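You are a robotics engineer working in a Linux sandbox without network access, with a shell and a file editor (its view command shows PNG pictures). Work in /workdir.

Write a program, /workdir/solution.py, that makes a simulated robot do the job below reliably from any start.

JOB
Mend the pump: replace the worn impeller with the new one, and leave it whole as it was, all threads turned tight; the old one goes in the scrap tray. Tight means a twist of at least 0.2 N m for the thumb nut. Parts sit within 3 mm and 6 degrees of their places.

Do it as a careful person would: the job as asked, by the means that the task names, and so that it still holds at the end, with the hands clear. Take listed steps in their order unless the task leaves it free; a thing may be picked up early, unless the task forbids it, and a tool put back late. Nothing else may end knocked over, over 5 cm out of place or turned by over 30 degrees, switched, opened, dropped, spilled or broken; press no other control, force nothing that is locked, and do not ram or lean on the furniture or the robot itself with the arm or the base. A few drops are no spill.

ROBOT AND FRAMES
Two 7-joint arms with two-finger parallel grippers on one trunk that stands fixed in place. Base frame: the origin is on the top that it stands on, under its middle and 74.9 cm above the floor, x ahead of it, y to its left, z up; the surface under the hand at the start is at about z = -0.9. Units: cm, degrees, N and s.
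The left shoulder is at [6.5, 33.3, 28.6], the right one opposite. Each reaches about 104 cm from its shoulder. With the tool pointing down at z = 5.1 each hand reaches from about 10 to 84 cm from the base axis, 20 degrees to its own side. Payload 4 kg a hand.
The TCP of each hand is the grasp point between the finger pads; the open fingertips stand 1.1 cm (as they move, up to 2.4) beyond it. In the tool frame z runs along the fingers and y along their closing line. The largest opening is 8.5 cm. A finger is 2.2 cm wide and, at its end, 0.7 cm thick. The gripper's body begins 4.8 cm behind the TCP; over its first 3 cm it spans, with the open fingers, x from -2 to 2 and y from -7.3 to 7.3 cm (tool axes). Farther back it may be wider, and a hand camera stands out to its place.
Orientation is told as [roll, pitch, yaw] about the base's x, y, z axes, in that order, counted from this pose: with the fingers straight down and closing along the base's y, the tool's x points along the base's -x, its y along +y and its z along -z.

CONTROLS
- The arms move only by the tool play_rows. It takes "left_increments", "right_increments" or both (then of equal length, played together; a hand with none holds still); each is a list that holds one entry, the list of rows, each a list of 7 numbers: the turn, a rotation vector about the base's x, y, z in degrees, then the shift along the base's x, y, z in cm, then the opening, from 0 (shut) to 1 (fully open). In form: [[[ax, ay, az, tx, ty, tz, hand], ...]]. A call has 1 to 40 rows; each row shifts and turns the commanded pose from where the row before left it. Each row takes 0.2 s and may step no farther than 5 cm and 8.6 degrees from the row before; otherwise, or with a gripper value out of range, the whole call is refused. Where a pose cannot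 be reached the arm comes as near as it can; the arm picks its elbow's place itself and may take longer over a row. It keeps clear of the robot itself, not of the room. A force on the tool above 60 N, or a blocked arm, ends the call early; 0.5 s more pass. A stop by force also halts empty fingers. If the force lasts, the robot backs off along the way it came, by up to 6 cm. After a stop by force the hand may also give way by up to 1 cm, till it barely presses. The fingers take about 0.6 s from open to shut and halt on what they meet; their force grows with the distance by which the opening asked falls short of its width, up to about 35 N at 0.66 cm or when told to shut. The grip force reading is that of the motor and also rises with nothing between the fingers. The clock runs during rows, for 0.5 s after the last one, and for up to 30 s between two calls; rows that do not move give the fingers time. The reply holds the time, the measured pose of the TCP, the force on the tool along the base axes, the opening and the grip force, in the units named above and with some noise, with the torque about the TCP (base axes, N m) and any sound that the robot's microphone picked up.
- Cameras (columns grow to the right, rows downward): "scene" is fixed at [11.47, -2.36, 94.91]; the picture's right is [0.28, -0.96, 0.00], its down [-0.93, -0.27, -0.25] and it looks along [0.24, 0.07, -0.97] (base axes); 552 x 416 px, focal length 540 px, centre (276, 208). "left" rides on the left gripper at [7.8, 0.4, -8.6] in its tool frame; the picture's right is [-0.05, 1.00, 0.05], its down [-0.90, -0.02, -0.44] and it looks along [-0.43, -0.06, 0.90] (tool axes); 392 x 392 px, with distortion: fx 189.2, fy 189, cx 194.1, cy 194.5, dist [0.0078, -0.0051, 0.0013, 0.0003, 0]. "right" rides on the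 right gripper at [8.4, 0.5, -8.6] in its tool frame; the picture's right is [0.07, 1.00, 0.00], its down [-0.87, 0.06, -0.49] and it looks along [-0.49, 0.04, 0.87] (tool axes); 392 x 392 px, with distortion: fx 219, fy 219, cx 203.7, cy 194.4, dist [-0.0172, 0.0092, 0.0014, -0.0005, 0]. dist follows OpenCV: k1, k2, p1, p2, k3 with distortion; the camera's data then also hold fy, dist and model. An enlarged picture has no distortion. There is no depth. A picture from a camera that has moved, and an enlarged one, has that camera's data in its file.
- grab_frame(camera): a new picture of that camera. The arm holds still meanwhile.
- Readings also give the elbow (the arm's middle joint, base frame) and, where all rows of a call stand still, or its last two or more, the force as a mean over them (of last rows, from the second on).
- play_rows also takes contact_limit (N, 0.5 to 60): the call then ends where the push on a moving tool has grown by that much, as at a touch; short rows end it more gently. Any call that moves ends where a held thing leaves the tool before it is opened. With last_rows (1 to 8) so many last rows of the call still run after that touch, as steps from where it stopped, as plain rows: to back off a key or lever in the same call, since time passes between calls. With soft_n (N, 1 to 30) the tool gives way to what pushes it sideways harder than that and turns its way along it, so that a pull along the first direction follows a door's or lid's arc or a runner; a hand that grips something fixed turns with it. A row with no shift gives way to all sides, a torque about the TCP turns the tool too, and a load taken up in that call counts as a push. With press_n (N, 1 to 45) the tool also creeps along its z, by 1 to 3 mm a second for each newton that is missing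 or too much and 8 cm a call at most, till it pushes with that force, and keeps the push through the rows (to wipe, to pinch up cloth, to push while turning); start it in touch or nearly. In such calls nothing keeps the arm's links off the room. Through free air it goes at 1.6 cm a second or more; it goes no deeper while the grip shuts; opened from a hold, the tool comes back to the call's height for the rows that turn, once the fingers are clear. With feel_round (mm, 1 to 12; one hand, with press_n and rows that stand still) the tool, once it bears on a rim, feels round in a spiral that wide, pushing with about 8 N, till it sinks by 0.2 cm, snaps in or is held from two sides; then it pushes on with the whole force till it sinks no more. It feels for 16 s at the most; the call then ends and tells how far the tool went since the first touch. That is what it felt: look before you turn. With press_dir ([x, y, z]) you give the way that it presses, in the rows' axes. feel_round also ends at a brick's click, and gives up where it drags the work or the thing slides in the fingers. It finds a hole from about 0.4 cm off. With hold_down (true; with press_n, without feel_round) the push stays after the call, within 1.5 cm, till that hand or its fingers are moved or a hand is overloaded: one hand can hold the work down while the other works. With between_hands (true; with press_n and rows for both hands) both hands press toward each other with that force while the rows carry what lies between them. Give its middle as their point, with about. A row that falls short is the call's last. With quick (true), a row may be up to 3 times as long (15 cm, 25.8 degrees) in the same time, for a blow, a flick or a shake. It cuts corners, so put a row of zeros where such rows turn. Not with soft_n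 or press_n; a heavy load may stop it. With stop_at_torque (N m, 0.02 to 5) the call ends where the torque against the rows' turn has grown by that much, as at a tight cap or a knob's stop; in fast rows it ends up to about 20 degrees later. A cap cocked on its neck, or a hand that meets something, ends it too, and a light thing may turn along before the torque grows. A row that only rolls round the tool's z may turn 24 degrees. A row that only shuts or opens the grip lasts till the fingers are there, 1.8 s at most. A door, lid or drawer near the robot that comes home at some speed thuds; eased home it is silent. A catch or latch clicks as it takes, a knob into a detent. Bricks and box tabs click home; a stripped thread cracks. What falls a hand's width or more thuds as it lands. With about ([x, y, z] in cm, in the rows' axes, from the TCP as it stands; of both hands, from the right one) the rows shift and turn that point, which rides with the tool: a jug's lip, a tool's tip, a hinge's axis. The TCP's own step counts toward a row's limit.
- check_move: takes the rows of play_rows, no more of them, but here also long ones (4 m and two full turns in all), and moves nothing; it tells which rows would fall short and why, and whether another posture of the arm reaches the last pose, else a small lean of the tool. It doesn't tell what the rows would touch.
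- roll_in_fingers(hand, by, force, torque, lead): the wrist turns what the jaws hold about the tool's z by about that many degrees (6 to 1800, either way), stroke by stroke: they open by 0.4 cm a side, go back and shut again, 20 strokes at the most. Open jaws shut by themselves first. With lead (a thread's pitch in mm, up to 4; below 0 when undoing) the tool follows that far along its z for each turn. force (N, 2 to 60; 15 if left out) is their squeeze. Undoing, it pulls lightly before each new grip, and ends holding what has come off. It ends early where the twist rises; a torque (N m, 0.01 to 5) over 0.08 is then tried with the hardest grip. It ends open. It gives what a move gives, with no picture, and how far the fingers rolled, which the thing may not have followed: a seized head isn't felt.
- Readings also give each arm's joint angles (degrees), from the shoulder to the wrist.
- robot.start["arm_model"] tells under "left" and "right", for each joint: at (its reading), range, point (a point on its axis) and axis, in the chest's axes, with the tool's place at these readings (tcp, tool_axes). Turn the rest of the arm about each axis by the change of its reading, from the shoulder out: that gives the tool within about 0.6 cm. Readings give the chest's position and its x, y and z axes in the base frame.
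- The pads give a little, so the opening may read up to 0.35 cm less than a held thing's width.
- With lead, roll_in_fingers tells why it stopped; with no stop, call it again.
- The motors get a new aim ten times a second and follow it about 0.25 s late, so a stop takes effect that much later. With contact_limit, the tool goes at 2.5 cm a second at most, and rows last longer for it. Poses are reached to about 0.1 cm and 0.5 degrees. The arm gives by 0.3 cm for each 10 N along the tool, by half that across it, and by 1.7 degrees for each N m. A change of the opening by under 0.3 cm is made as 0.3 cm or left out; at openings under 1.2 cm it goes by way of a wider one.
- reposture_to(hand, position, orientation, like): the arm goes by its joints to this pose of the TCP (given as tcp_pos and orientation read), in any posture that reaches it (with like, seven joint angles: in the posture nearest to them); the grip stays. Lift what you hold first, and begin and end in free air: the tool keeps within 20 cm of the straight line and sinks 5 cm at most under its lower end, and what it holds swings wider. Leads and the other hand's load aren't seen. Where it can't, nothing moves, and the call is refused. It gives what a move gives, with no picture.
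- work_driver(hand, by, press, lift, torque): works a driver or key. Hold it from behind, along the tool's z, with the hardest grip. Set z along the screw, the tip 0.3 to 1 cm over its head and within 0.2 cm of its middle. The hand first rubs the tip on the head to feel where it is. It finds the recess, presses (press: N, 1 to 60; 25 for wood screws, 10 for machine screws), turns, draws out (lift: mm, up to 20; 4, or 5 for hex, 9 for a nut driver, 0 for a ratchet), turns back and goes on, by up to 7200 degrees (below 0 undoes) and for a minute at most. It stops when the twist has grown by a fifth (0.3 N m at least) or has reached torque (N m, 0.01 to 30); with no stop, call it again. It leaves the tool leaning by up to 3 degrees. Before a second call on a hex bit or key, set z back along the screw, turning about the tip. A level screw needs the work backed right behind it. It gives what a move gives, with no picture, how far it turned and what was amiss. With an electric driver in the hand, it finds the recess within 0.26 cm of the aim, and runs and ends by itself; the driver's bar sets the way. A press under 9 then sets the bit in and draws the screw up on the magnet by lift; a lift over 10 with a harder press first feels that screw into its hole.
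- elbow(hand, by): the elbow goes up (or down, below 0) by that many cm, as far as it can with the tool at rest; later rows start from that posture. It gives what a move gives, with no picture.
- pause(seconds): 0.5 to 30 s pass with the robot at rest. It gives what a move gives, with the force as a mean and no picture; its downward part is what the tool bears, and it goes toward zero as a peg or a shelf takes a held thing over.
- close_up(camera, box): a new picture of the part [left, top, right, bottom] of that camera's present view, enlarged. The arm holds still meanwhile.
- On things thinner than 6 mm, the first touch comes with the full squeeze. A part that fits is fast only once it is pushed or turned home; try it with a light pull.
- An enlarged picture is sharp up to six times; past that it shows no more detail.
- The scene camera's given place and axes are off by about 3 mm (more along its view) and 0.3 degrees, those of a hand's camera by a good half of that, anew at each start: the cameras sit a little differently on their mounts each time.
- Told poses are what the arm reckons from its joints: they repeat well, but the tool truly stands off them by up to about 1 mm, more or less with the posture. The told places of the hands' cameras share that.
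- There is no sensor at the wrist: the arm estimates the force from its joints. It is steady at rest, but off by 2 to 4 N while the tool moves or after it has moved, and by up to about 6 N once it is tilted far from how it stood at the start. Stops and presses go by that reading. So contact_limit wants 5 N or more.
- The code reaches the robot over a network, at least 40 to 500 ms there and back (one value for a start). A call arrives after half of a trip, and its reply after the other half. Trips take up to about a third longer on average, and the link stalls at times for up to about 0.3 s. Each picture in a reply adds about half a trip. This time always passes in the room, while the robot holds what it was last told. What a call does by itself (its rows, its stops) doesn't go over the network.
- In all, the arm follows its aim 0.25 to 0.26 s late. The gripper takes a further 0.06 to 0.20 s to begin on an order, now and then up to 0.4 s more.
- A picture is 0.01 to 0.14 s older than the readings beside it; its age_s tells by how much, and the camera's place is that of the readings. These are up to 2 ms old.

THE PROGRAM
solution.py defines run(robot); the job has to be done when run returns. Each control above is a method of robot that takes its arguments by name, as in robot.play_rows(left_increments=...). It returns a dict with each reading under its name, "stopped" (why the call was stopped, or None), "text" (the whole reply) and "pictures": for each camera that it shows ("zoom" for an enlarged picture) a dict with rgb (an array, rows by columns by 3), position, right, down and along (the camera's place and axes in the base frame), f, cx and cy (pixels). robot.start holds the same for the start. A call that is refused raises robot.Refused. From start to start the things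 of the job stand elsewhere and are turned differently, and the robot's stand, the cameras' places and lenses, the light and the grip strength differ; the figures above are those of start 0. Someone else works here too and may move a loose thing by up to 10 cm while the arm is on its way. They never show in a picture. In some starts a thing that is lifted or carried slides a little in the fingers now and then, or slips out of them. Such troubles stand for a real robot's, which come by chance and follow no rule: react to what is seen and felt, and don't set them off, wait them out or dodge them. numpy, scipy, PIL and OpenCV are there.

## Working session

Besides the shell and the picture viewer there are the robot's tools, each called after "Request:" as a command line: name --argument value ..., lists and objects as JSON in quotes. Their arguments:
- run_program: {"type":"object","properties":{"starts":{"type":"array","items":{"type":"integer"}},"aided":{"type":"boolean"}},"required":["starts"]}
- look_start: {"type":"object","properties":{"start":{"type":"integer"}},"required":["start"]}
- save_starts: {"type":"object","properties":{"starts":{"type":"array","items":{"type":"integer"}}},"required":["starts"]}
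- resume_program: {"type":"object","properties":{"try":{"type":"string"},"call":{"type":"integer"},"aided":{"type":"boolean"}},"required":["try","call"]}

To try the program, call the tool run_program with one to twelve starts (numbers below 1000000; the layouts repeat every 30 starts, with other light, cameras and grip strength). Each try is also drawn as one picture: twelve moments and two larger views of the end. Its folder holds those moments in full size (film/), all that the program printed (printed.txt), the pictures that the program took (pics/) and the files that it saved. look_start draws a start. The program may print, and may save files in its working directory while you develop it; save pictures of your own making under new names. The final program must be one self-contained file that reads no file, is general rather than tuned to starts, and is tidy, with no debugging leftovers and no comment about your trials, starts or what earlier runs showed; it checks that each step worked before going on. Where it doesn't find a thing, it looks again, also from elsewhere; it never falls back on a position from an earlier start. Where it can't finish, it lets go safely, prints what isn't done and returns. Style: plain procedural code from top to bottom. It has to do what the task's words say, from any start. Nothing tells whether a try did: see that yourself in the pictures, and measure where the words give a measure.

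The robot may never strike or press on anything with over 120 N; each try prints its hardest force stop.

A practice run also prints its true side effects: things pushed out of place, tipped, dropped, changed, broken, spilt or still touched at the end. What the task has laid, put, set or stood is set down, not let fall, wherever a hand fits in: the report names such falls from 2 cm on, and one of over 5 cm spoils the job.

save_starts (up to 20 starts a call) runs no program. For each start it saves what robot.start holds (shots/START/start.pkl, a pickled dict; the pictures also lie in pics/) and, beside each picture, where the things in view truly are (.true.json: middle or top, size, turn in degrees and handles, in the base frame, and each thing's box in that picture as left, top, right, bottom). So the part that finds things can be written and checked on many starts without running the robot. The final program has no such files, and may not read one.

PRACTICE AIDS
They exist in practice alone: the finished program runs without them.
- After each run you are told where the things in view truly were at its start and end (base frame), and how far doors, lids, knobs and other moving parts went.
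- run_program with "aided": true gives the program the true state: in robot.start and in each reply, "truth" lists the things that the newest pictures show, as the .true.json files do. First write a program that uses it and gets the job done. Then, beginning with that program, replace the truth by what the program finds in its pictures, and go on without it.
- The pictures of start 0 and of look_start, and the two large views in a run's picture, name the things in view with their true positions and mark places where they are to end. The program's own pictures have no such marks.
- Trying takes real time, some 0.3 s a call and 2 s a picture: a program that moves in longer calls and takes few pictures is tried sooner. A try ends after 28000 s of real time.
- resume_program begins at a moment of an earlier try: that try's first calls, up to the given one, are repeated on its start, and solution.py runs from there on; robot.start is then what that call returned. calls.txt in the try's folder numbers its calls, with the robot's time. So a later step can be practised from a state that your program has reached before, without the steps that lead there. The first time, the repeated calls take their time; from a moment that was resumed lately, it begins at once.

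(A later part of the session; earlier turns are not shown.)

View /workdir/m0.png

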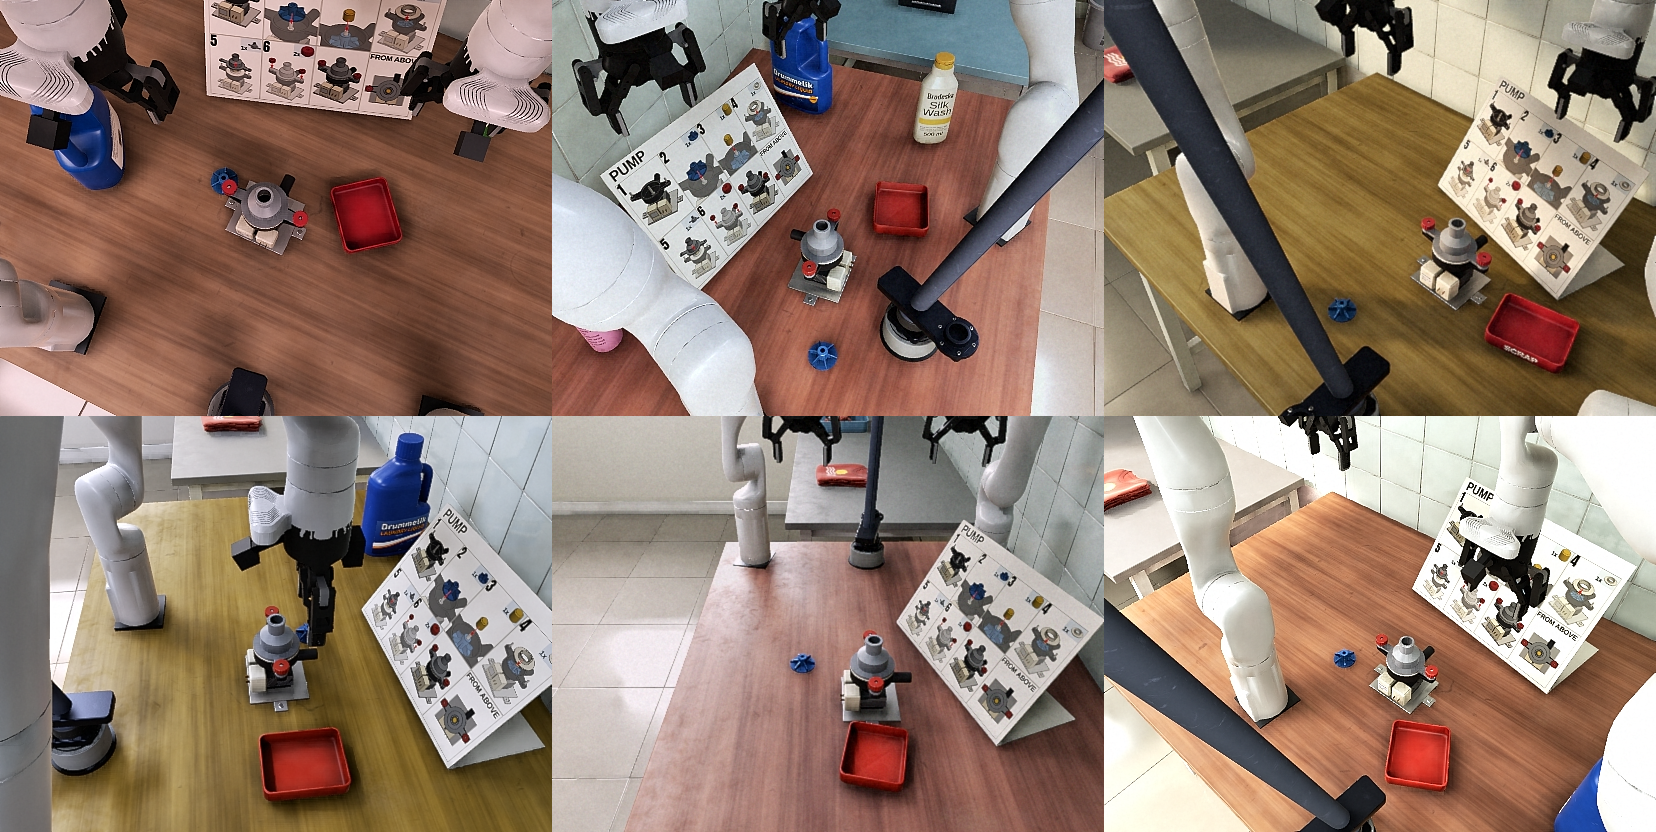

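View /workdir/m4.png

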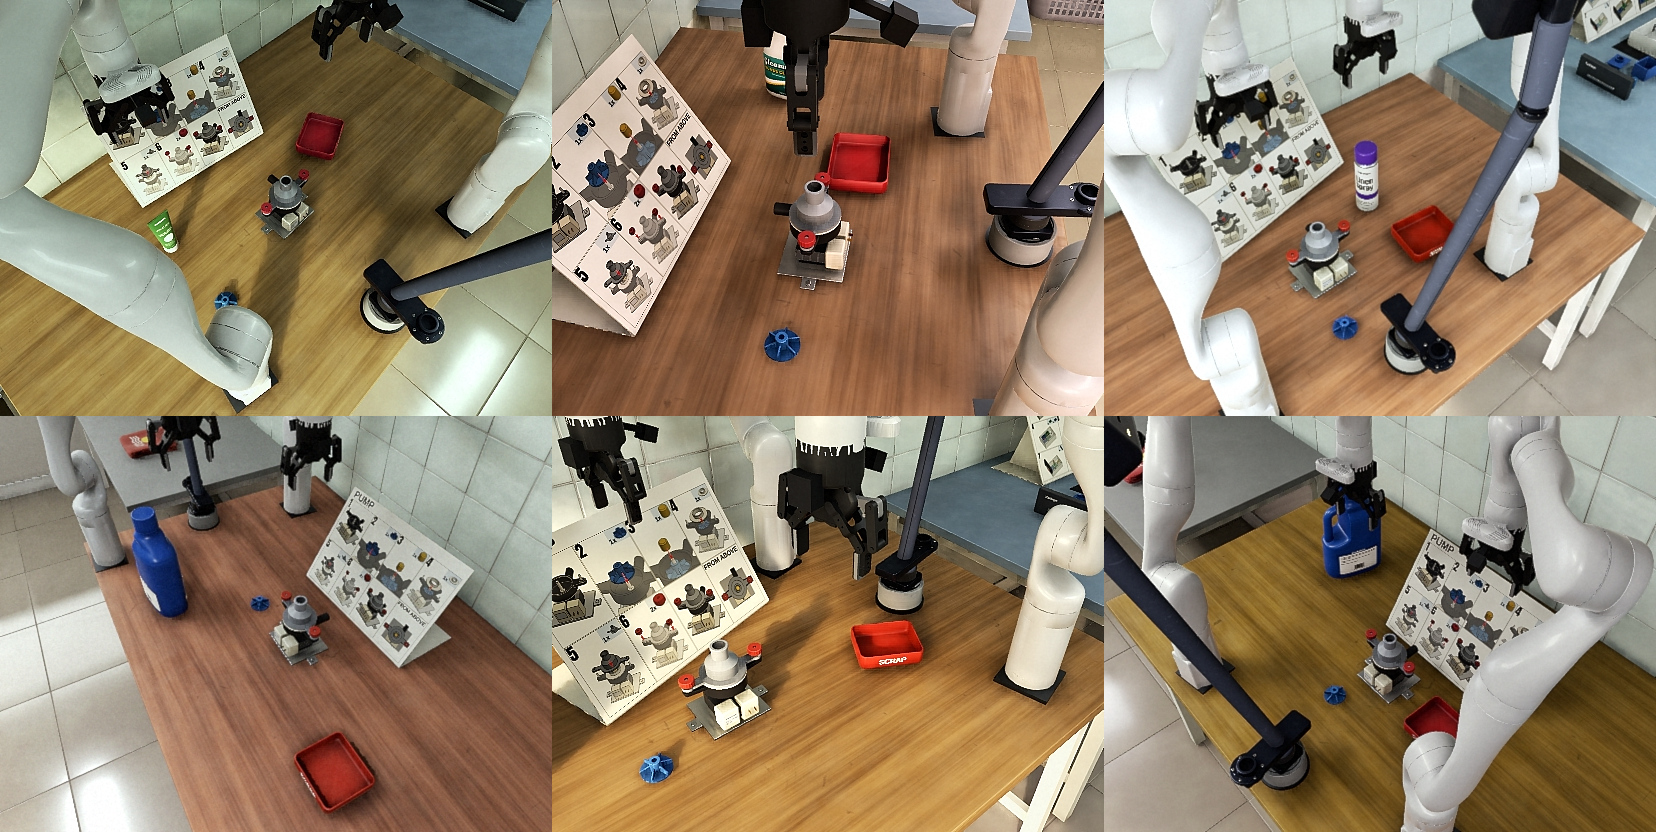

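```bash
cd /workdir && cat > t.py <<'E'
import json,pickle,glob
import numpy as np, cv2
for s in range(30):
    d=pickle.load(open(f'shots/{s}/start.pkl','rb'))
    p=d['pictures']['scene']
    print(s,d['left_tcp_pos'],d['left_orientation'][2],d['right_tcp_pos'],d['right_orientation'][2],d['chest position'],d['chest axes'][0],np.round(p['position'],0),np.round(p['along'],2),round(p['f']), d['arm_model']['left']['point'][0],d['arm_model']['right']['point'][0])
print(p.keys())
E
python3 t.py
```

```text
0 [31.19, 20.94, 41.73] -0.1 [43.36, -15.27, 35.14] 0.0 [-0.02, 0.0, 28.58] [1.0, 0.0002, 0.0] [11. -2. 95.] [ 0.24  0.07 -0.97] 540 [6.0, 33.0, -12.83] [6.0, -33.0, -12.83]
1 [30.21, 22.41, 42.18] 0.0 [44.48, -11.38, 32.69] 0.1 [0.01, 0.01, 28.59] [1.0, 0.0, 0.0] [-23.  38.  81.] [ 0.51 -0.42 -0.75] 491 [6.0, 33.0, -12.83] [6.0, -33.0, -12.83]
2 [30.2, 22.49, 41.71] 0.0 [45.26, -7.96, 36.05] 0.0 [-0.01, 0.0, 28.58] [1.0, 0.0, 0.0] [-29. -33.  82.] [ 0.56  0.5  -0.65] 572 [6.0, 33.0, -12.83] [6.0, -33.0, -12.83]
3 [44.99, 38.1, 33.87] 0.1 [37.44, -2.92, 30.16] 0.2 [-0.0, 0.01, 28.59] [1.0, 0.0, 0.0] [ 29. -49.  73.] [ 0.07  0.72 -0.7 ] 490 [6.0, 33.0, -12.83] [6.0, -33.0, -12.83]
4 [31.62, 20.39, 41.51] 0.1 [36.5, -9.05, 41.02] 0.1 [0.0, 0.01, 28.57] [1.0, 0.0005, 0.0] [125.  16.  70.] [-0.78 -0.17 -0.6 ] 473 [6.0, 33.0, -12.83] [6.0, -33.0, -12.83]
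5 [36.59, 44.78, 39.75] 0.2 [37.46, 3.49, 29.78] 0.1 [-0.0, -0.0, 28.58] [1.0, 0.0004, 0.0] [-13. -23.  80.] [ 0.48  0.51 -0.72] 448 [6.0, 33.0, -12.83] [6.0, -33.0, -12.83]
6 [46.45, 28.25, 34.46] -0.2 [36.7, -8.09, 34.01] -0.1 [-0.0, 0.02, 28.59] [1.0, -0.0005, 0.0] [-58. 107. 122.] [ 0.44 -0.64 -0.62] 572 [6.0, 33.0, -12.83] [6.0, -33.0, -12.83]
7 [32.92, 18.19, 42.4] 0.0 [36.82, -7.54, 36.34] 0.1 [0.01, 0.0, 28.58] [1.0, -0.0004, 0.0] [ -5.  81. 101.] [ 0.3  -0.66 -0.69] 572 [6.0, 33.0, -12.83] [6.0, -33.0, -12.83]
8 [41.4, 20.1, 34.79] 0.0 [35.47, -12.41, 42.69] 0.1 [-0.01, 0.01, 28.58] [1.0, 0.0, 0.0] [  4.  -8. 102.] [ 0.3   0.11 -0.95] 572 [6.0, 33.0, -12.83] [6.0, -33.0, -12.83]
9 [35.86, 28.69, 36.0] -0.1 [37.49, -2.9, 34.91] 0.2 [-0.01, 0.01, 28.57] [1.0, -0.0002, 0.0] [-21.  40.  78.] [ 0.61 -0.39 -0.69] 572 [6.0, 33.0, -12.83] [6.0, -33.0, -12.83]
10 [31.52, 20.53, 39.0] 0.1 [36.85, -7.66, 35.33] 0.2 [-0.02, -0.0, 28.59] [1.0, 0.0004, 0.0] [-9. 41. 78.] [ 0.46 -0.52 -0.72] 572 [6.0, 33.0, -12.83] [6.0, -33.0, -12.83]
11 [31.44, 33.48, 42.24] 0.0 [37.61, 0.59, 31.2] -0.1 [-0.02, 0.0, 28.57] [1.0, -0.0004, 0.0] [  7.   8. 110.] [ 0.18 -0.   -0.98] 536 [6.0, 33.0, -12.83] [6.0, -33.0, -12.83]
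12 [35.79, 28.81, 41.29] 0.2 [37.14, -5.81, 42.93] 0.1 [0.0, 0.01, 28.58] [1.0, 0.0001, 0.0] [-27.  31.  89.] [ 0.58 -0.28 -0.76] 523 [6.0, 33.0, -12.83] [6.0, -33.0, -12.83]
13 [33.9, 16.29, 40.41] 0.0 [36.01, -10.79, 39.85] 0.0 [-0.02, -0.0, 28.58] [1.0, 0.0, 0.0] [28. 71. 79.] [-0.03 -0.7  -0.71] 459 [6.0, 33.0, -12.83] [6.0, -33.0, -12.83]
14 [32.73, 18.46, 42.79] 0.0 [36.64, -8.46, 38.22] 0.0 [-0.0, 0.0, 28.58] [1.0, 0.0002, 0.0] [-34. -43.  80.] [ 0.51  0.55 -0.66] 477 [6.0, 33.0, -12.83] [6.0, -33.0, -12.83]
15 [29.5, 23.3, 42.04] 0.0 [37.61, -0.8, 35.54] 0.0 [-0.0, 0.01, 28.59] [1.0, 0.0, 0.0] [ 2. -8. 99.] [ 0.26  0.23 -0.94] 494 [6.0, 33.0, -12.83] [6.0, -33.0, -12.83]
16 [42.73, 33.59, 38.37] 0.1 [44.19, -12.76, 32.85] 0.0 [0.01, -0.0, 28.58] [1.0, -0.0004, 0.0] [-22. -24.  81.] [ 0.59  0.39 -0.71] 496 [6.0, 33.0, -12.83] [6.0, -33.0, -12.83]
17 [36.55, 8.98, 34.91] -0.1 [47.59, -26.23, 34.59] 0.0 [0.0, -0.01, 28.58] [1.0, -0.0003, 0.0] [  7. -80.  67.] [ 0.24  0.77 -0.59] 572 [6.0, 33.0, -12.83] [6.0, -33.0, -12.83]
18 [30.5, 22.05, 41.44] 0.0 [37.53, -3.52, 33.66] -0.1 [-0.02, -0.0, 28.58] [1.0, -0.0004, 0.0] [ 7. 59. 80.] [ 0.38 -0.55 -0.74] 564 [6.0, 33.0, -12.83] [6.0, -33.0, -12.83]
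19 [43.27, 15.56, 35.44] 0.0 [35.54, -12.42, 40.21] 0.0 [-0.01, -0.0, 28.59] [1.0, 0.0, 0.0] [ 20. -67.  77.] [ 0.23  0.69 -0.69] 569 [6.0, 33.0, -12.83] [6.0, -33.0, -12.83]
20 [36.24, 10.22, 36.84] 0.0 [31.06, -21.27, 42.42] 0.0 [-0.02, -0.0, 28.56] [1.0, 0.0002, 0.0] [-24. -44.  82.] [ 0.47  0.51 -0.72] 544 [6.0, 33.0, -12.83] [6.0, -33.0, -12.83]
21 [38.96, 43.17, 41.79] 0.1 [37.54, 1.95, 38.25] 0.0 [0.01, 0.02, 28.57] [1.0, 0.0003, 0.0] [  2.   9. 106.] [ 0.25  0.09 -0.96] 442 [6.0, 33.0, -12.83] [6.0, -33.0, -12.83]
22 [40.86, 21.08, 34.65] 0.0 [36.39, -9.43, 34.91] 0.0 [-0.01, -0.01, 28.58] [1.0, -0.0001, 0.0] [-7.  6. 98.] [ 0.37 -0.08 -0.93] 572 [6.0, 33.0, -12.83] [6.0, -33.0, -12.83]
23 [40.7, 21.35, 34.9] 0.0 [35.36, -12.87, 39.73] 0.0 [-0.01, 0.0, 28.57] [1.0, 0.0002, 0.0] [-13. -28.  86.] [ 0.49  0.38 -0.78] 529 [6.0, 33.0, -12.83] [6.0, -33.0, -12.83]
24 [47.46, 26.57, 33.26] 0.0 [35.91, -11.05, 41.36] 0.0 [-0.01, 0.0, 28.59] [1.0, -0.0002, 0.0] [-9. 37. 91.] [ 0.42 -0.3  -0.86] 418 [6.0, 33.0, -12.83] [6.0, -33.0, -12.83]
25 [32.84, 18.23, 37.7] -0.3 [36.83, -7.72, 42.81] -0.1 [-0.0, 0.02, 28.59] [1.0, -0.0002, 0.0] [29. 65. 72.] [ 0.03 -0.71 -0.71] 572 [6.0, 33.0, -12.83] [6.0, -33.0, -12.83]
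26 [35.3, 13.08, 41.51] 0.0 [42.0, -18.77, 37.44] 0.0 [0.01, -0.02, 28.59] [1.0, 0.0005, 0.0] [-45.  40. 108.] [ 0.55 -0.4  -0.73] 572 [6.0, 33.0, -12.83] [6.0, -33.0, -12.83]
27 [42.77, 16.85, 33.02] 0.0 [36.35, -9.92, 40.86] -0.1 [0.01, 0.0, 28.59] [1.0, -0.0002, 0.0] [122. -29.  84.] [-0.6   0.28 -0.75] 418 [6.0, 33.0, -12.83] [6.0, -33.0, -12.83]
28 [43.74, 14.31, 35.7] 0.3 [47.99, -25.46, 31.97] 0.1 [0.01, -0.0, 28.57] [1.0, 0.0001, 0.0] [88. 49. 69.] [-0.62 -0.49 -0.61] 534 [6.0, 33.0, -12.83] [6.0, -33.0, -12.83]
29 [43.43, 15.01, 32.62] 0.2 [40.96, -20.85, 36.55] 0.1 [-0.02, -0.0, 28.58] [1.0, 0.0005, 0.0] [-34. -53. 111.] [ 0.53  0.42 -0.74] 572 [6.0, 33.0, -12.83] [6.0, -33.0, -12.83]
dict_keys(['position', 'right', 'down', 'along', 'f', 'cx', 'cy', 'age_s', 'rgb'])
```

```bash
cd /workdir && cat > solution.py <<'E'
import numpy as np
def run(robot):
    r=robot.close_up(camera='scene',box=[340,100,552,330]); print(r['text'], {k:v for k,v in r['pictures']['zoom'].items() if k!='rgb'}, r['pictures']['zoom']['rgb'].shape)
    r=robot.close_up(camera='scene',box=[380,100,480,200])
    r=robot.close_up(camera='scene',box=[430,160,540,270])
    r=robot.close_up(camera='scene',box=[345,165,445,265])
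    r=robot.close_up(camera='scene',box=[400,230,500,330])
    r=robot.close_up(camera='scene',box=[275,210,375,310]); print(r['text'], {k:v for k,v in r['pictures']['zoom'].items() if k!='rgb'}, r['pictures']['zoom']['rgb'].shape)
    r=robot.close_up(camera='scene',box=[225,222,275,272]); print(r['text'], {k:v for k,v in r['pictures']['zoom'].items() if k!='rgb'}, r['pictures']['zoom']['rgb'].shape)
    r=robot.grab_frame(camera='left'); print(r['text'])
    r=robot.play_rows(left_increments=[[[0,0,0,0,0,1,1]]]); print(r['text'], r.keys(), r['pictures'].keys())
    print([a for a in dir(robot) if not a.startswith('_')])
E
```

```text
(no output)
```

Request:
run_program --starts '[4]'

```text
start 4: the program ran to its end; ended at 6 s after 9 calls; force stops 0; side effects: none; picture: runs/003_start4/film.png
truly, at the start (base frame, cm): impeller middle [49.4, -6.9, 0.7], turned 96.0 degrees; inlet ring middle [56.7, 9.2, 9.2], turned 13.0 degrees; pump cover middle [56.7, 9.2, 12.1], turned 13.0 degrees; thumb nut middle [50.0, 7.7, 10.4], turned 13.0 degrees; thumb nut middle [63.5, 10.7, 10.5], turned -179.0 degrees; scrap top [71.4, 12.2, -0.1], turned 0.0 degrees; leaflet middle [41.6, 30.6, 12.3], turned 33.0 degrees
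truly, at the end (base frame, cm): impeller middle [49.4, -6.9, 0.7], turned 96.0 degrees; inlet ring middle [56.7, 9.2, 9.2], turned 13.0 degrees; pump cover middle [56.7, 9.2, 12.1], turned 13.0 degrees; thumb nut middle [50.0, 7.7, 10.4], turned 13.0 degrees; thumb nut middle [63.5, 10.7, 10.5], turned -179.0 degrees; scrap top [71.4, 12.2, -0.1], turned 0.0 degrees; leaflet middle [41.6, 30.6, 12.3], turned 33.0 degrees
1.81 times; it has an f, cx and cy of its own {'position': array([125.39,  15.54,  70.25]), 'right': array([-0.2093,  0.9778,  0.    ]), 'down': array([ 0.5883,  0.1259, -0.7988]), 'along': array([-0.7811, -0.1672, -0.6016]), 'f': 854.9, 'cx': 52.8, 'cy': 195.3, 'age_s': 0.087} (416, 552, 3)
4.16 times; it has an f, cx and cy of its own {'position': array([125.39,  15.54,  70.25]), 'right': array([-0.2093,  0.9778,  0.    ]), 'down': array([ 0.5883,  0.1259, -0.7988]), 'along': array([-0.7811, -0.1672, -0.6016]), 'f': 1966.2, 'cx': 72.2, 'cy': -8.3, 'age_s': 0.096} (416, 552, 3)
8.32 times; it has an f, cx and cy of its own {'position': array([125.39,  15.54,  70.25]), 'right': array([-0.2093,  0.9778,  0.    ]), 'down': array([ 0.5883,  0.1259, -0.7988]), 'along': array([-0.7811, -0.1672, -0.6016]), 'f': 3932.3, 'cx': 492.3, 'cy': -116.5, 'age_s': 0.094} (416, 552, 3)
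taken
t: 5.5
left_tcp_pos: [31.63, 20.4, 42.53]
left_orientation: [0.0, 0.0, 0.0]
left_force: [0.7, 0.2, 0.6]
left_wrist_torque: [-0.1, 0.12, -0.14]
left_width: 8.5
left_grip_force: 0.2
left_joint angles: [83.9, -8.2, 49.3, 89.7, 6.2, 95.7, 145.7]
left_elbow: [6.21, 38.6, 70.3]
right_tcp_pos: [36.49, -9.07, 41.02]
right_orientation: [-0.1, 0.1, 0.1]
right_force: [0.0, 0.0, 0.0]
right_wrist_torque: [0.0, -0.01, 0.0]
right_width: 8.5
right_grip_force: 0.1
right_joint angles: [37.6, 10.2, -0.4, 76.2, 0.1, 93.7, 142.1]
right_elbow: [12.21, -28.87, 70.01]
left joints allow a turn about the tool's z of: [80.0, -320.0]
chest position: [0.0, 0.01, 28.57]
chest axes: [[1.0, 0.0, 0.0], [0.0, 1.0, 0.0], [0.0, 0.0, 1.0]] dict_keys(['stopped', 'text', 't', 'left_tcp_pos', 'left_orientation', 'left_force', 'left_wrist_torque', 'left_width', 'left_grip_force', 'left_joint angles', 'left_elbow', 'right_tcp_pos', 'right_orientation', 'right_force', 'right_wrist_torque', 'right_width', 'right_grip_force', 'right_joint angles', 'right_elbow', "left joints allow a turn about the tool's z of", 'chest position', 'chest axes', 'pictures']) dict_keys([])
['Refused', 'start']
```

```bash
cd /workdir && ls -R runs/003_start4; cat runs/003_start4/calls.txt; cat > mont.py <<'E'
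import sys,cv2,numpy as np
def mont(files,out,cols=3,scale=1.0,label=True):
    ims=[cv2.imread(f) if isinstance(f,str) else f for f in files]
    ims=[cv2.resize(i,None,fx=scale,fy=scale,interpolation=cv2.INTER_AREA if scale<1 else cv2.INTER_CUBIC) for i in ims]
    h=max(i.shape[0] for i in ims);w=max(i.shape[1] for i in ims)
    rows=(len(ims)+cols-1)//cols
    M=np.zeros((rows*h,cols*w,3),np.uint8)
    for k,i in enumerate(ims):
        i=i.copy()
        if label and isinstance(files[k],str): cv2.putText(i,files[k].split('/')[-1][:-4],(3,12),0,0.45,(0,255,255),1)
        M[k//cols*h:k//cols*h+i.shape[0],k%cols*w:k%cols*w+i.shape[1]]=i
    cv2.imwrite(out,M)
if __name__=='__main__':
    mont(sys.argv[4:],sys.argv[1],int(sys.argv[2]),float(sys.argv[3]))
E
python3 mont.py v.png 3 1 runs/003_start4/pics/*zoom*.png
```

```text
runs/003_start4:
calls.txt
film
film.png
pics
printed.txt
solution.py

runs/003_start4/film:
00_0s.png
01_0s.png
02_0s.png
03_5s.png
04_5s.png
05_5s.png
06_5s.png
07_5s.png
08_5s.png
09_6s.png
10_6s.png
11_6s.png

runs/003_start4/pics:
000_left.json
000_left.png
000_right.json
000_right.png
000_scene.json
000_scene.png
001_zoom.json
001_zoom.png
002_zoom.json
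002_zoom.png
003_zoom.json
003_zoom.png
004_zoom.json
004_zoom.png
005_zoom.json
005_zoom.png
006_zoom.json
006_zoom.png
007_zoom.json
007_zoom.png
008_left.json
008_left.png
1 0.2 s close_up
2 0.8 s close_up
3 1.4 s close_up
4 1.9 s close_up
5 2.5 s close_up
6 3.0 s close_up
7 3.6 s close_up
8 4.2 s grab_frame
9 5.5 s play_rows
```

View /workdir/v.png

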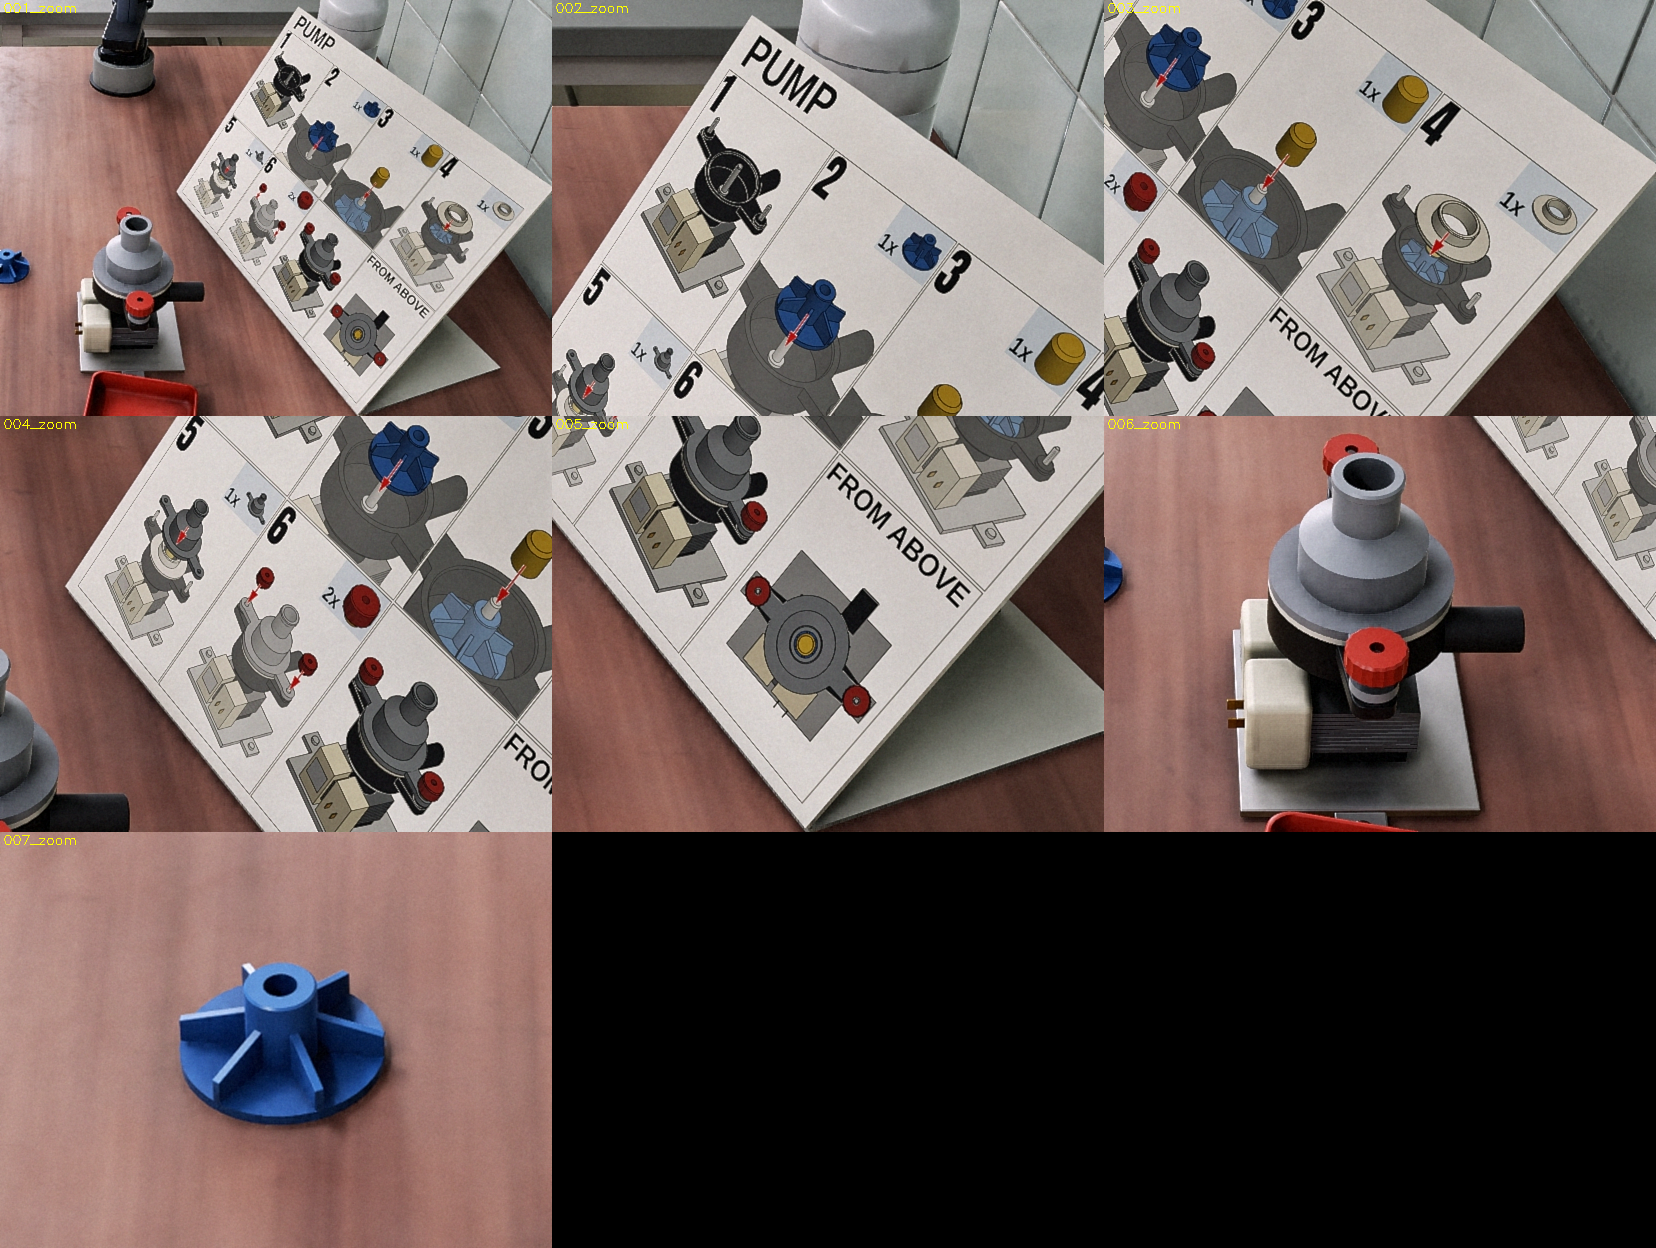

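```bash
mkdir -p /workdir/dev && cd /workdir && cat > dev/x_base.py <<'E'
import numpy as np, cv2, json
from scipy.spatial.transform import Rotation as Rot
R0=np.diag([-1.,1,-1])
S={}
def note(r,tag=None):
    if 'left_tcp_pos' in r: S['r']=r
    if tag:
        h=S['h']
        extra=[l for l in r['text'].split('\n') if not l.startswith(('left_','right_','chest','t:','truth'))]
        print(tag,'t',r['t'],r[h+'_tcp_pos'],r[h+'_orientation'],'F',r[h+'_force'],'T',r[h+'_wrist_torque'],'w',r[h+'_width'],'g',r[h+'_grip_force'],'j7',r[h+'_joint angles'][6],r['stopped'],[e for e in extra if 'joints allow' not in e])
    return r
def pose(h):
    r=S['r']
    return np.array(r[h+'_tcp_pos']),Rot.from_euler('xyz',r[h+'_orientation'],degrees=True).as_matrix()@R0
def down(yaw,roll=0,pitch=0): return Rot.from_euler('xyz',[roll,pitch,yaw],degrees=True).as_matrix()@R0
def go(p=None,R=None,w=None,step=4.5,tag=None,h=None,hold=0,**kw):
    h=h or S['h']
    p0,Ra=pose(h)
    if w is not None: S['w'+h]=w
    d=np.zeros(3) if p is None else np.array(p,float)-p0
    rv=np.zeros(3) if R is None else Rot.from_matrix(R@Ra.T).as_rotvec(degrees=True)
    n=int(max(1,np.ceil(np.linalg.norm(d)/step),np.ceil(np.linalg.norm(rv)/8.4)))
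    row=[*map(float,rv/n),*map(float,d/n),S.get('w'+h,8.5)/8.5]
    rows=[row]*n+[[0]*6+[row[6]]]*hold
    for i in range(0,len(rows),40):
        r=note(S['robot'].play_rows(**{h+'_increments':[rows[i:i+40]]},**kw),tag)
        if r['stopped']: break
    return r
def grab(cam):
    r=S['robot'].grab_frame(camera=cam); return r['pictures'][cam]
def zoom(cam,P,rad,pic=None):
    c=pic or (S['robot'].start['pictures']['scene'] if cam=='scene' else grab(cam))
    d=np.array(P)-c['position']; z=d@c['along']
    u=c['cx']+c['f']*(d@c['right'])/z; v=c['cy']+c['f']*(d@c['down'])/z; k=c['f']*rad/z
    H,W=c['rgb'].shape[:2]
    r=S['robot'].close_up(camera=cam,box=[int(max(0,u-k)),int(max(0,v-k)),int(min(W,u+k)),int(min(H,v+k))])
    return r
def truth(r,names=None):
    for t in r.get('truth',[]):
        if names is None or t['name'] in names: print('   T',t['name'],t.get('centre'),t['yaw'],t.get('tilt'),t.get('foot_top_z'))
E
cat > dev/x1.py <<'E'
def run(robot):
    S['robot']=robot; S['h']='right'; note(robot.start)
    print(str(robot.start.get('truth'))[:400])
    go([25,38,45],h='left')
    N=np.array([32.2,-0.5,9.1])
    go([32.2,-0.5,20],down(0),w=4.5,tag='above')
    zoom('right',[33.1,5.8,9],9)
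    go(R=down(90),tag='y90')
    go(R=down(0),tag='y0')
    go(R=down(-90),tag='y-90')
    zoom('right',[33.1,5.8,9],9)
    go([32.2,-0.5,20],R=down(-98),tag='y-98')
    go([32.2,-0.5,13],tag='13')
    zoom('scene',N,12)
    go([32.2,-0.5,10.9],step=0.5,contact_limit=8,tag='dn')
    zoom('right',N,4)
    zoom('left',N,12)
    r=note(robot.roll_in_fingers(hand='right',by=-90,force=30,lead=-1),'roll')
    truth(zoom('scene',N,12),['thumb nut'])
    zoom('left',N,12)
    r=note(robot.roll_in_fingers(hand='right',by=-360,force=30,lead=-1),'roll')
    truth(zoom('scene',N,12),['thumb nut'])
    zoom('left',N,12)
    r=note(robot.roll_in_fingers(hand='right',by=-1800,force=20,lead=-1),'roll')
    truth(zoom('scene',N,12),['thumb nut'])
    zoom('left',N,12)
E
cat dev/x_base.py dev/x1.py > solution.py
```

```text
(no output)
```

Request:
run_program --starts '[0]' --aided true

```text
start 0: the program ran to its end; ended at 133 s after 29 calls; force stops 0; side effects: the hand isn't clear of wr pump cover; wr pump nut1 was turned back after it was tightened; picture: runs/004_start0/film.png
truly, at the start (base frame, cm): impeller middle [37.4, 15.0, 0.2], turned 132.0 degrees; inlet ring middle [33.1, 5.8, 7.9], turned -98.0 degrees; pump cover middle [33.1, 5.8, 10.6], turned -98.0 degrees; retaining cap middle [33.1, 5.8, 8.9], turned -98.0 degrees; thumb nut middle [34.0, 12.1, 9.1], turned -164.0 degrees; thumb nut middle [32.2, -0.5, 9.1], turned -168.0 degrees; worn impeller middle [33.1, 5.8, 6.9], turned -98.0 degrees; scrap top [38.2, -11.3, -0.5], turned 29.0 degrees; scrap tray middle [38.2, -11.3, 0.5], turned 29.0 degrees; travel wash tube middle [60.2, -28.5, 6.1], turned 70.0 degrees; laundry detergent middle [36.9, 39.3, 13.4], turned -154.0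 degrees; leaflet middle [64.8, 5.7, 11.5], turned -81.0 degrees
truly, at the end (base frame, cm): impeller middle [37.4, 15.0, 0.2], turned 132.0 degrees; inlet ring middle [33.1, 5.8, 7.9], turned -98.0 degrees; pump cover middle [33.2, 5.9, 10.6], turned -98.0 degrees; thumb nut middle [34.0, 12.1, 9.1], turned -164.0 degrees; thumb nut middle [32.2, -0.5, 9.4], turned 18.0 degrees; scrap top [38.2, -11.3, -0.5], turned 29.0 degrees; scrap tray middle [38.2, -11.3, 0.5], turned 29.0 degrees; leaflet middle [64.8, 5.7, 11.5], turned -81.0 degrees; laundry detergent middle [36.9, 39.3, 13.4], turned -154.0 degrees; travel wash tube middle [60.2, -28.5, 6.1], turned 70.0 degrees
[{'name': 'impeller', 'centre': [37.4, 15.0, 0.2], 'size': [5.0, 5.0, 2.2], 'yaw': 132.0, 'tilt': 0, 'foot_top_z': [-0.9, 1.3]}, {'name': 'inlet ring', 'centre': [33.1, 5.8, 7.9], 'size': [7.9, 7.9, 2.0], 'yaw': -98.0, 'tilt': 0, 'foot_top_z': [6.9, 8.9]}, {'name': 'pump cover', 'centre': [33.1, 5.8, 10.6], 'size': [14.7, 7.9, 5.7], 'yaw': -98.0, 'tilt': 0, 'foot_top_z': [7.8, 13.5]}, {'name': 're
above t 3.6 [32.09, -0.56, 19.96] [-0.1, 0.0, 0.0] F [0.2, 0.0, 0.3] T [0.01, -0.05, -0.03] w 4.51 g 0.1 j7 110.4 None []
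y90 t 6.6 [32.22, -0.54, 20.04] [0.2, -0.2, 89.8] F [-1.5, -0.2, -0.5] T [0.02, -0.34, -0.14] w 4.51 g 0.1 j7 175.2 None []
y0 t 9.4 [32.23, -0.51, 20.0] [0.0, 0.1, 0.2] F [-0.7, -0.5, 0.9] T [0.11, -0.13, -0.06] w 4.51 g 0.0 j7 100.5 None []
y-90 t 12.2 [32.21, -0.53, 20.01] [-0.1, 0.0, -90.1] F [-0.4, -0.3, 1.8] T [0.1, -0.12, -0.07] w 4.51 g 0.1 j7 24.2 None []
y-98 t 13.2 [32.19, -0.52, 20.0] [-0.1, 0.0, -98.0] F [0.1, 0.4, -0.2] T [-0.01, -0.19, -0.09] w 4.51 g 0.0 j7 17.3 None []
13 t 14.1 [32.22, -0.49, 12.95] [-0.2, 0.0, -97.9] F [-1.2, -0.4, 1.2] T [0.16, -0.18, 0.08] w 4.51 g 0.1 j7 13.5 None []
dn t 15.8 [32.19, -0.5, 10.94] [-0.2, 0.0, -97.9] F [0.7, -0.3, -0.1] T [0.09, 0.01, 0.07] w 4.51 g 0.0 j7 12.3 None []
roll t 24.0 [32.18, -0.52, 10.99] [0.1, 0.0, -7.9] F [-0.1, -0.2, 1.1] T [0.18, -0.17, -0.07] w 3.74 g 0.0 j7 85.7 None ['fingers rolled: -90.0', 'strokes: 2']
   T thumb nut [34.0, 12.1, 9.1] -164.0 0 [8.3, 9.8]
   T thumb nut [32.2, -0.5, 9.1] -78.0 0 [8.3, 9.8]
roll t 61.8 [32.18, -0.49, 11.19] [-0.3, 0.2, -7.8] F [1.3, -0.1, -0.5] T [-0.07, 0.16, -0.07] w 3.74 g 0.0 j7 87.2 None ['fingers rolled: -360.0', 'strokes: 4']
   T thumb nut [34.0, 12.1, 9.1] -164.0 0 [8.3, 9.8]
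   T thumb nut [32.2, -0.5, 9.2] -80.0 0 [8.4, 9.9]
roll t 132.4 [32.16, -0.49, 11.49] [-0.7, 0.8, 92.1] F [1.2, -0.8, 0.1] T [0.21, -0.05, -0.08] w 3.74 g 0.2 j7 170.7 None ['fingers rolled: -820.0', 'strokes: 6']
   T thumb nut [34.0, 12.1, 9.1] -164.0 0 [8.3, 9.8]
   T thumb nut [32.2, -0.5, 9.4] 18.0 0 [8.6, 10.1]
```

```bash
cd /workdir && cat runs/004_start0/calls.txt | tr '\n' ';'; python3 mont.py v.png 4 0.8 runs/004_start0/pics/*zoom*.png
```

```text
1 1.7 s play_rows;2 3.6 s play_rows;3 3.7 s grab_frame;4 3.8 s close_up;5 6.6 s play_rows;6 9.4 s play_rows;7 12.2 s play_rows;8 12.2 s grab_frame;9 12.3 s close_up;10 13.2 s play_rows;11 14.1 s play_rows;12 14.2 s close_up;13 15.8 s play_rows;14 15.9 s grab_frame;15 16.0 s close_up;16 16.1 s grab_frame;17 16.2 s close_up;18 24.0 s roll_in_fingers;19 24.0 s close_up;20 24.1 s grab_frame;21 24.3 s close_up;22 61.8 s roll_in_fingers;23 61.9 s close_up;24 62.0 s grab_frame;25 62.1 s close_up;26 132.4 s roll_in_fingers;27 132.4 s close_up;28 132.6 s grab_frame;29 132.7 s close_up;
```

View /workdir/v.png

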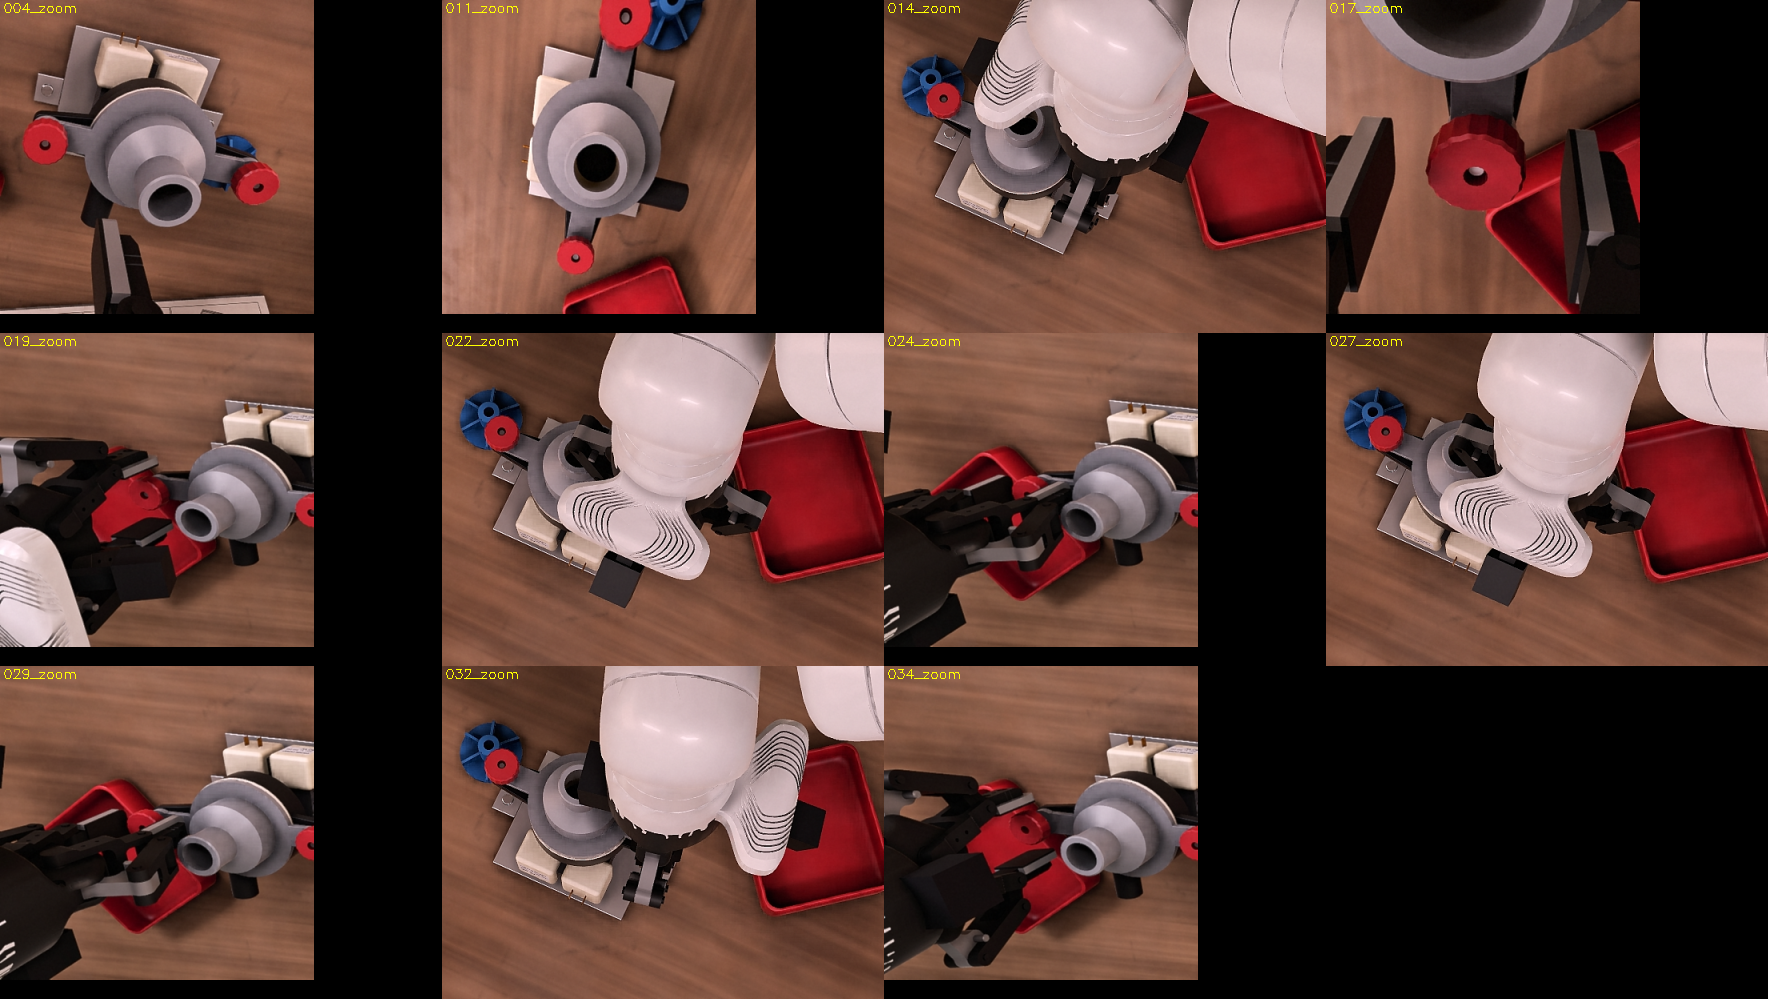

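```bash
cd /workdir && cat > dev/x1.py <<'E'
def run(robot):
    S['robot']=robot; S['h']='right'; note(robot.pause(seconds=0.5),'s'); S['wright']=3.74
    N=np.array([32.2,-0.5,9.1])
    go(R=down(0)); go([32.2,-0.5,11.2],R=down(-98),tag='y-98')
    zoom('right',N,3)
    for k in range(6):
        r=note(robot.roll_in_fingers(hand='right',by=-360,force=20,lead=-1),'roll')
        truth(zoom('scene',N,12),['thumb nut'])
        if r['right_grip_force']>3: break
    zoom('left',N,6)
    p,R=pose('right')
    go(p+[0,0,3],step=0.5,contact_limit=10,w=2.0 if r['right_grip_force']>3 else 3.7,tag='up')
    zoom('left',N,6)
    zoom('right',N+[0,0,2],4)
E
cat dev/x_base.py dev/x1.py > solution.py
```

```text
(no output)
```

Request:
resume_program --try "004_start0" --call 29 --aided true

```text
start 0: the program crashed; ended at 167 s after 6 calls; force stops 0; side effects: the hand isn't clear of wr pump nut1; wr pump nut1 was turned back after it was tightened; picture: runs/005_start0/film.png
truly, at the start (base frame, cm): impeller middle [37.4, 15.0, 0.2], turned 132.0 degrees; inlet ring middle [33.1, 5.8, 7.9], turned -98.0 degrees; pump cover middle [33.1, 5.8, 10.6], turned -98.0 degrees; retaining cap middle [33.1, 5.8, 8.9], turned -98.0 degrees; thumb nut middle [34.0, 12.1, 9.1], turned -164.0 degrees; thumb nut middle [32.2, -0.5, 9.1], turned -168.0 degrees; worn impeller middle [33.1, 5.8, 6.9], turned -98.0 degrees; scrap top [38.2, -11.3, -0.5], turned 29.0 degrees; scrap tray middle [38.2, -11.3, 0.5], turned 29.0 degrees; travel wash tube middle [60.2, -28.5, 6.1], turned 70.0 degrees; leaflet middle [64.8, 5.7, 11.5], turned -81.0 degrees
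truly, at the end (base frame, cm): impeller middle [37.4, 15.0, 0.2], turned 132.0 degrees; inlet ring middle [33.1, 5.8, 7.9], turned -98.0 degrees; pump cover middle [33.2, 5.9, 10.6], turned -98.0 degrees; thumb nut middle [34.0, 12.1, 9.1], turned -164.0 degrees; thumb nut middle [32.2, -0.5, 9.5], turned 17.0 degrees; scrap top [38.2, -11.3, -0.5], turned 29.0 degrees; scrap tray middle [38.2, -11.3, 0.5], turned 29.0 degrees; leaflet middle [64.8, 5.7, 11.5], turned -81.0 degrees; travel wash tube middle [60.2, -28.5, 6.1], turned 70.0 degrees
s t 133.8 [32.14, -0.48, 11.49] [-0.7, 0.8, 92.1] F [1.2, -0.8, 0.0] T [0.2, -0.05, -0.09] w 3.74 g 0.1 j7 170.7 None []
y-98 t 139.6 [32.15, -0.46, 11.16] [-0.3, 0.1, -97.7] F [-0.7, -1.2, -1.2] T [0.27, -0.22, -0.07] w 3.74 g 0.0 j7 16.5 None []
roll t 167.3 [32.17, -0.5, 11.27] [-0.3, 0.0, 82.2] F [0.0, 0.5, -0.2] T [0.07, -0.15, -0.19] w 3.74 g 0.1 j7 162.4 None ['fingers rolled: -360.0', 'strokes: 3']
Traceback (most recent call last):
  File "solution.py", line 48, in run
    truth(zoom('scene',N,12),['thumb nut'])
          ~~~~^^^^^^^^^^^^^^
  File "solution.py", line 32, in zoom
    c=pic or (S['robot'].start['pictures']['scene'] if cam=='scene' else grab(cam))
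              ~~~~~~~~~~~~~~~~~~~~~~~~~~~~^^^^^^^^^
KeyError: 'scene'
```

```bash
cd /workdir && sed -i "s/c=pic or (S\['robot'\].start\['pictures'\]\['scene'\] if cam=='scene' else grab(cam))/c=pic or grab(cam)/" dev/x_base.py && cat dev/x_base.py dev/x1.py > solution.py; grep -n "c=pic" solution.py
```

```text
32:    c=pic or grab(cam)
```

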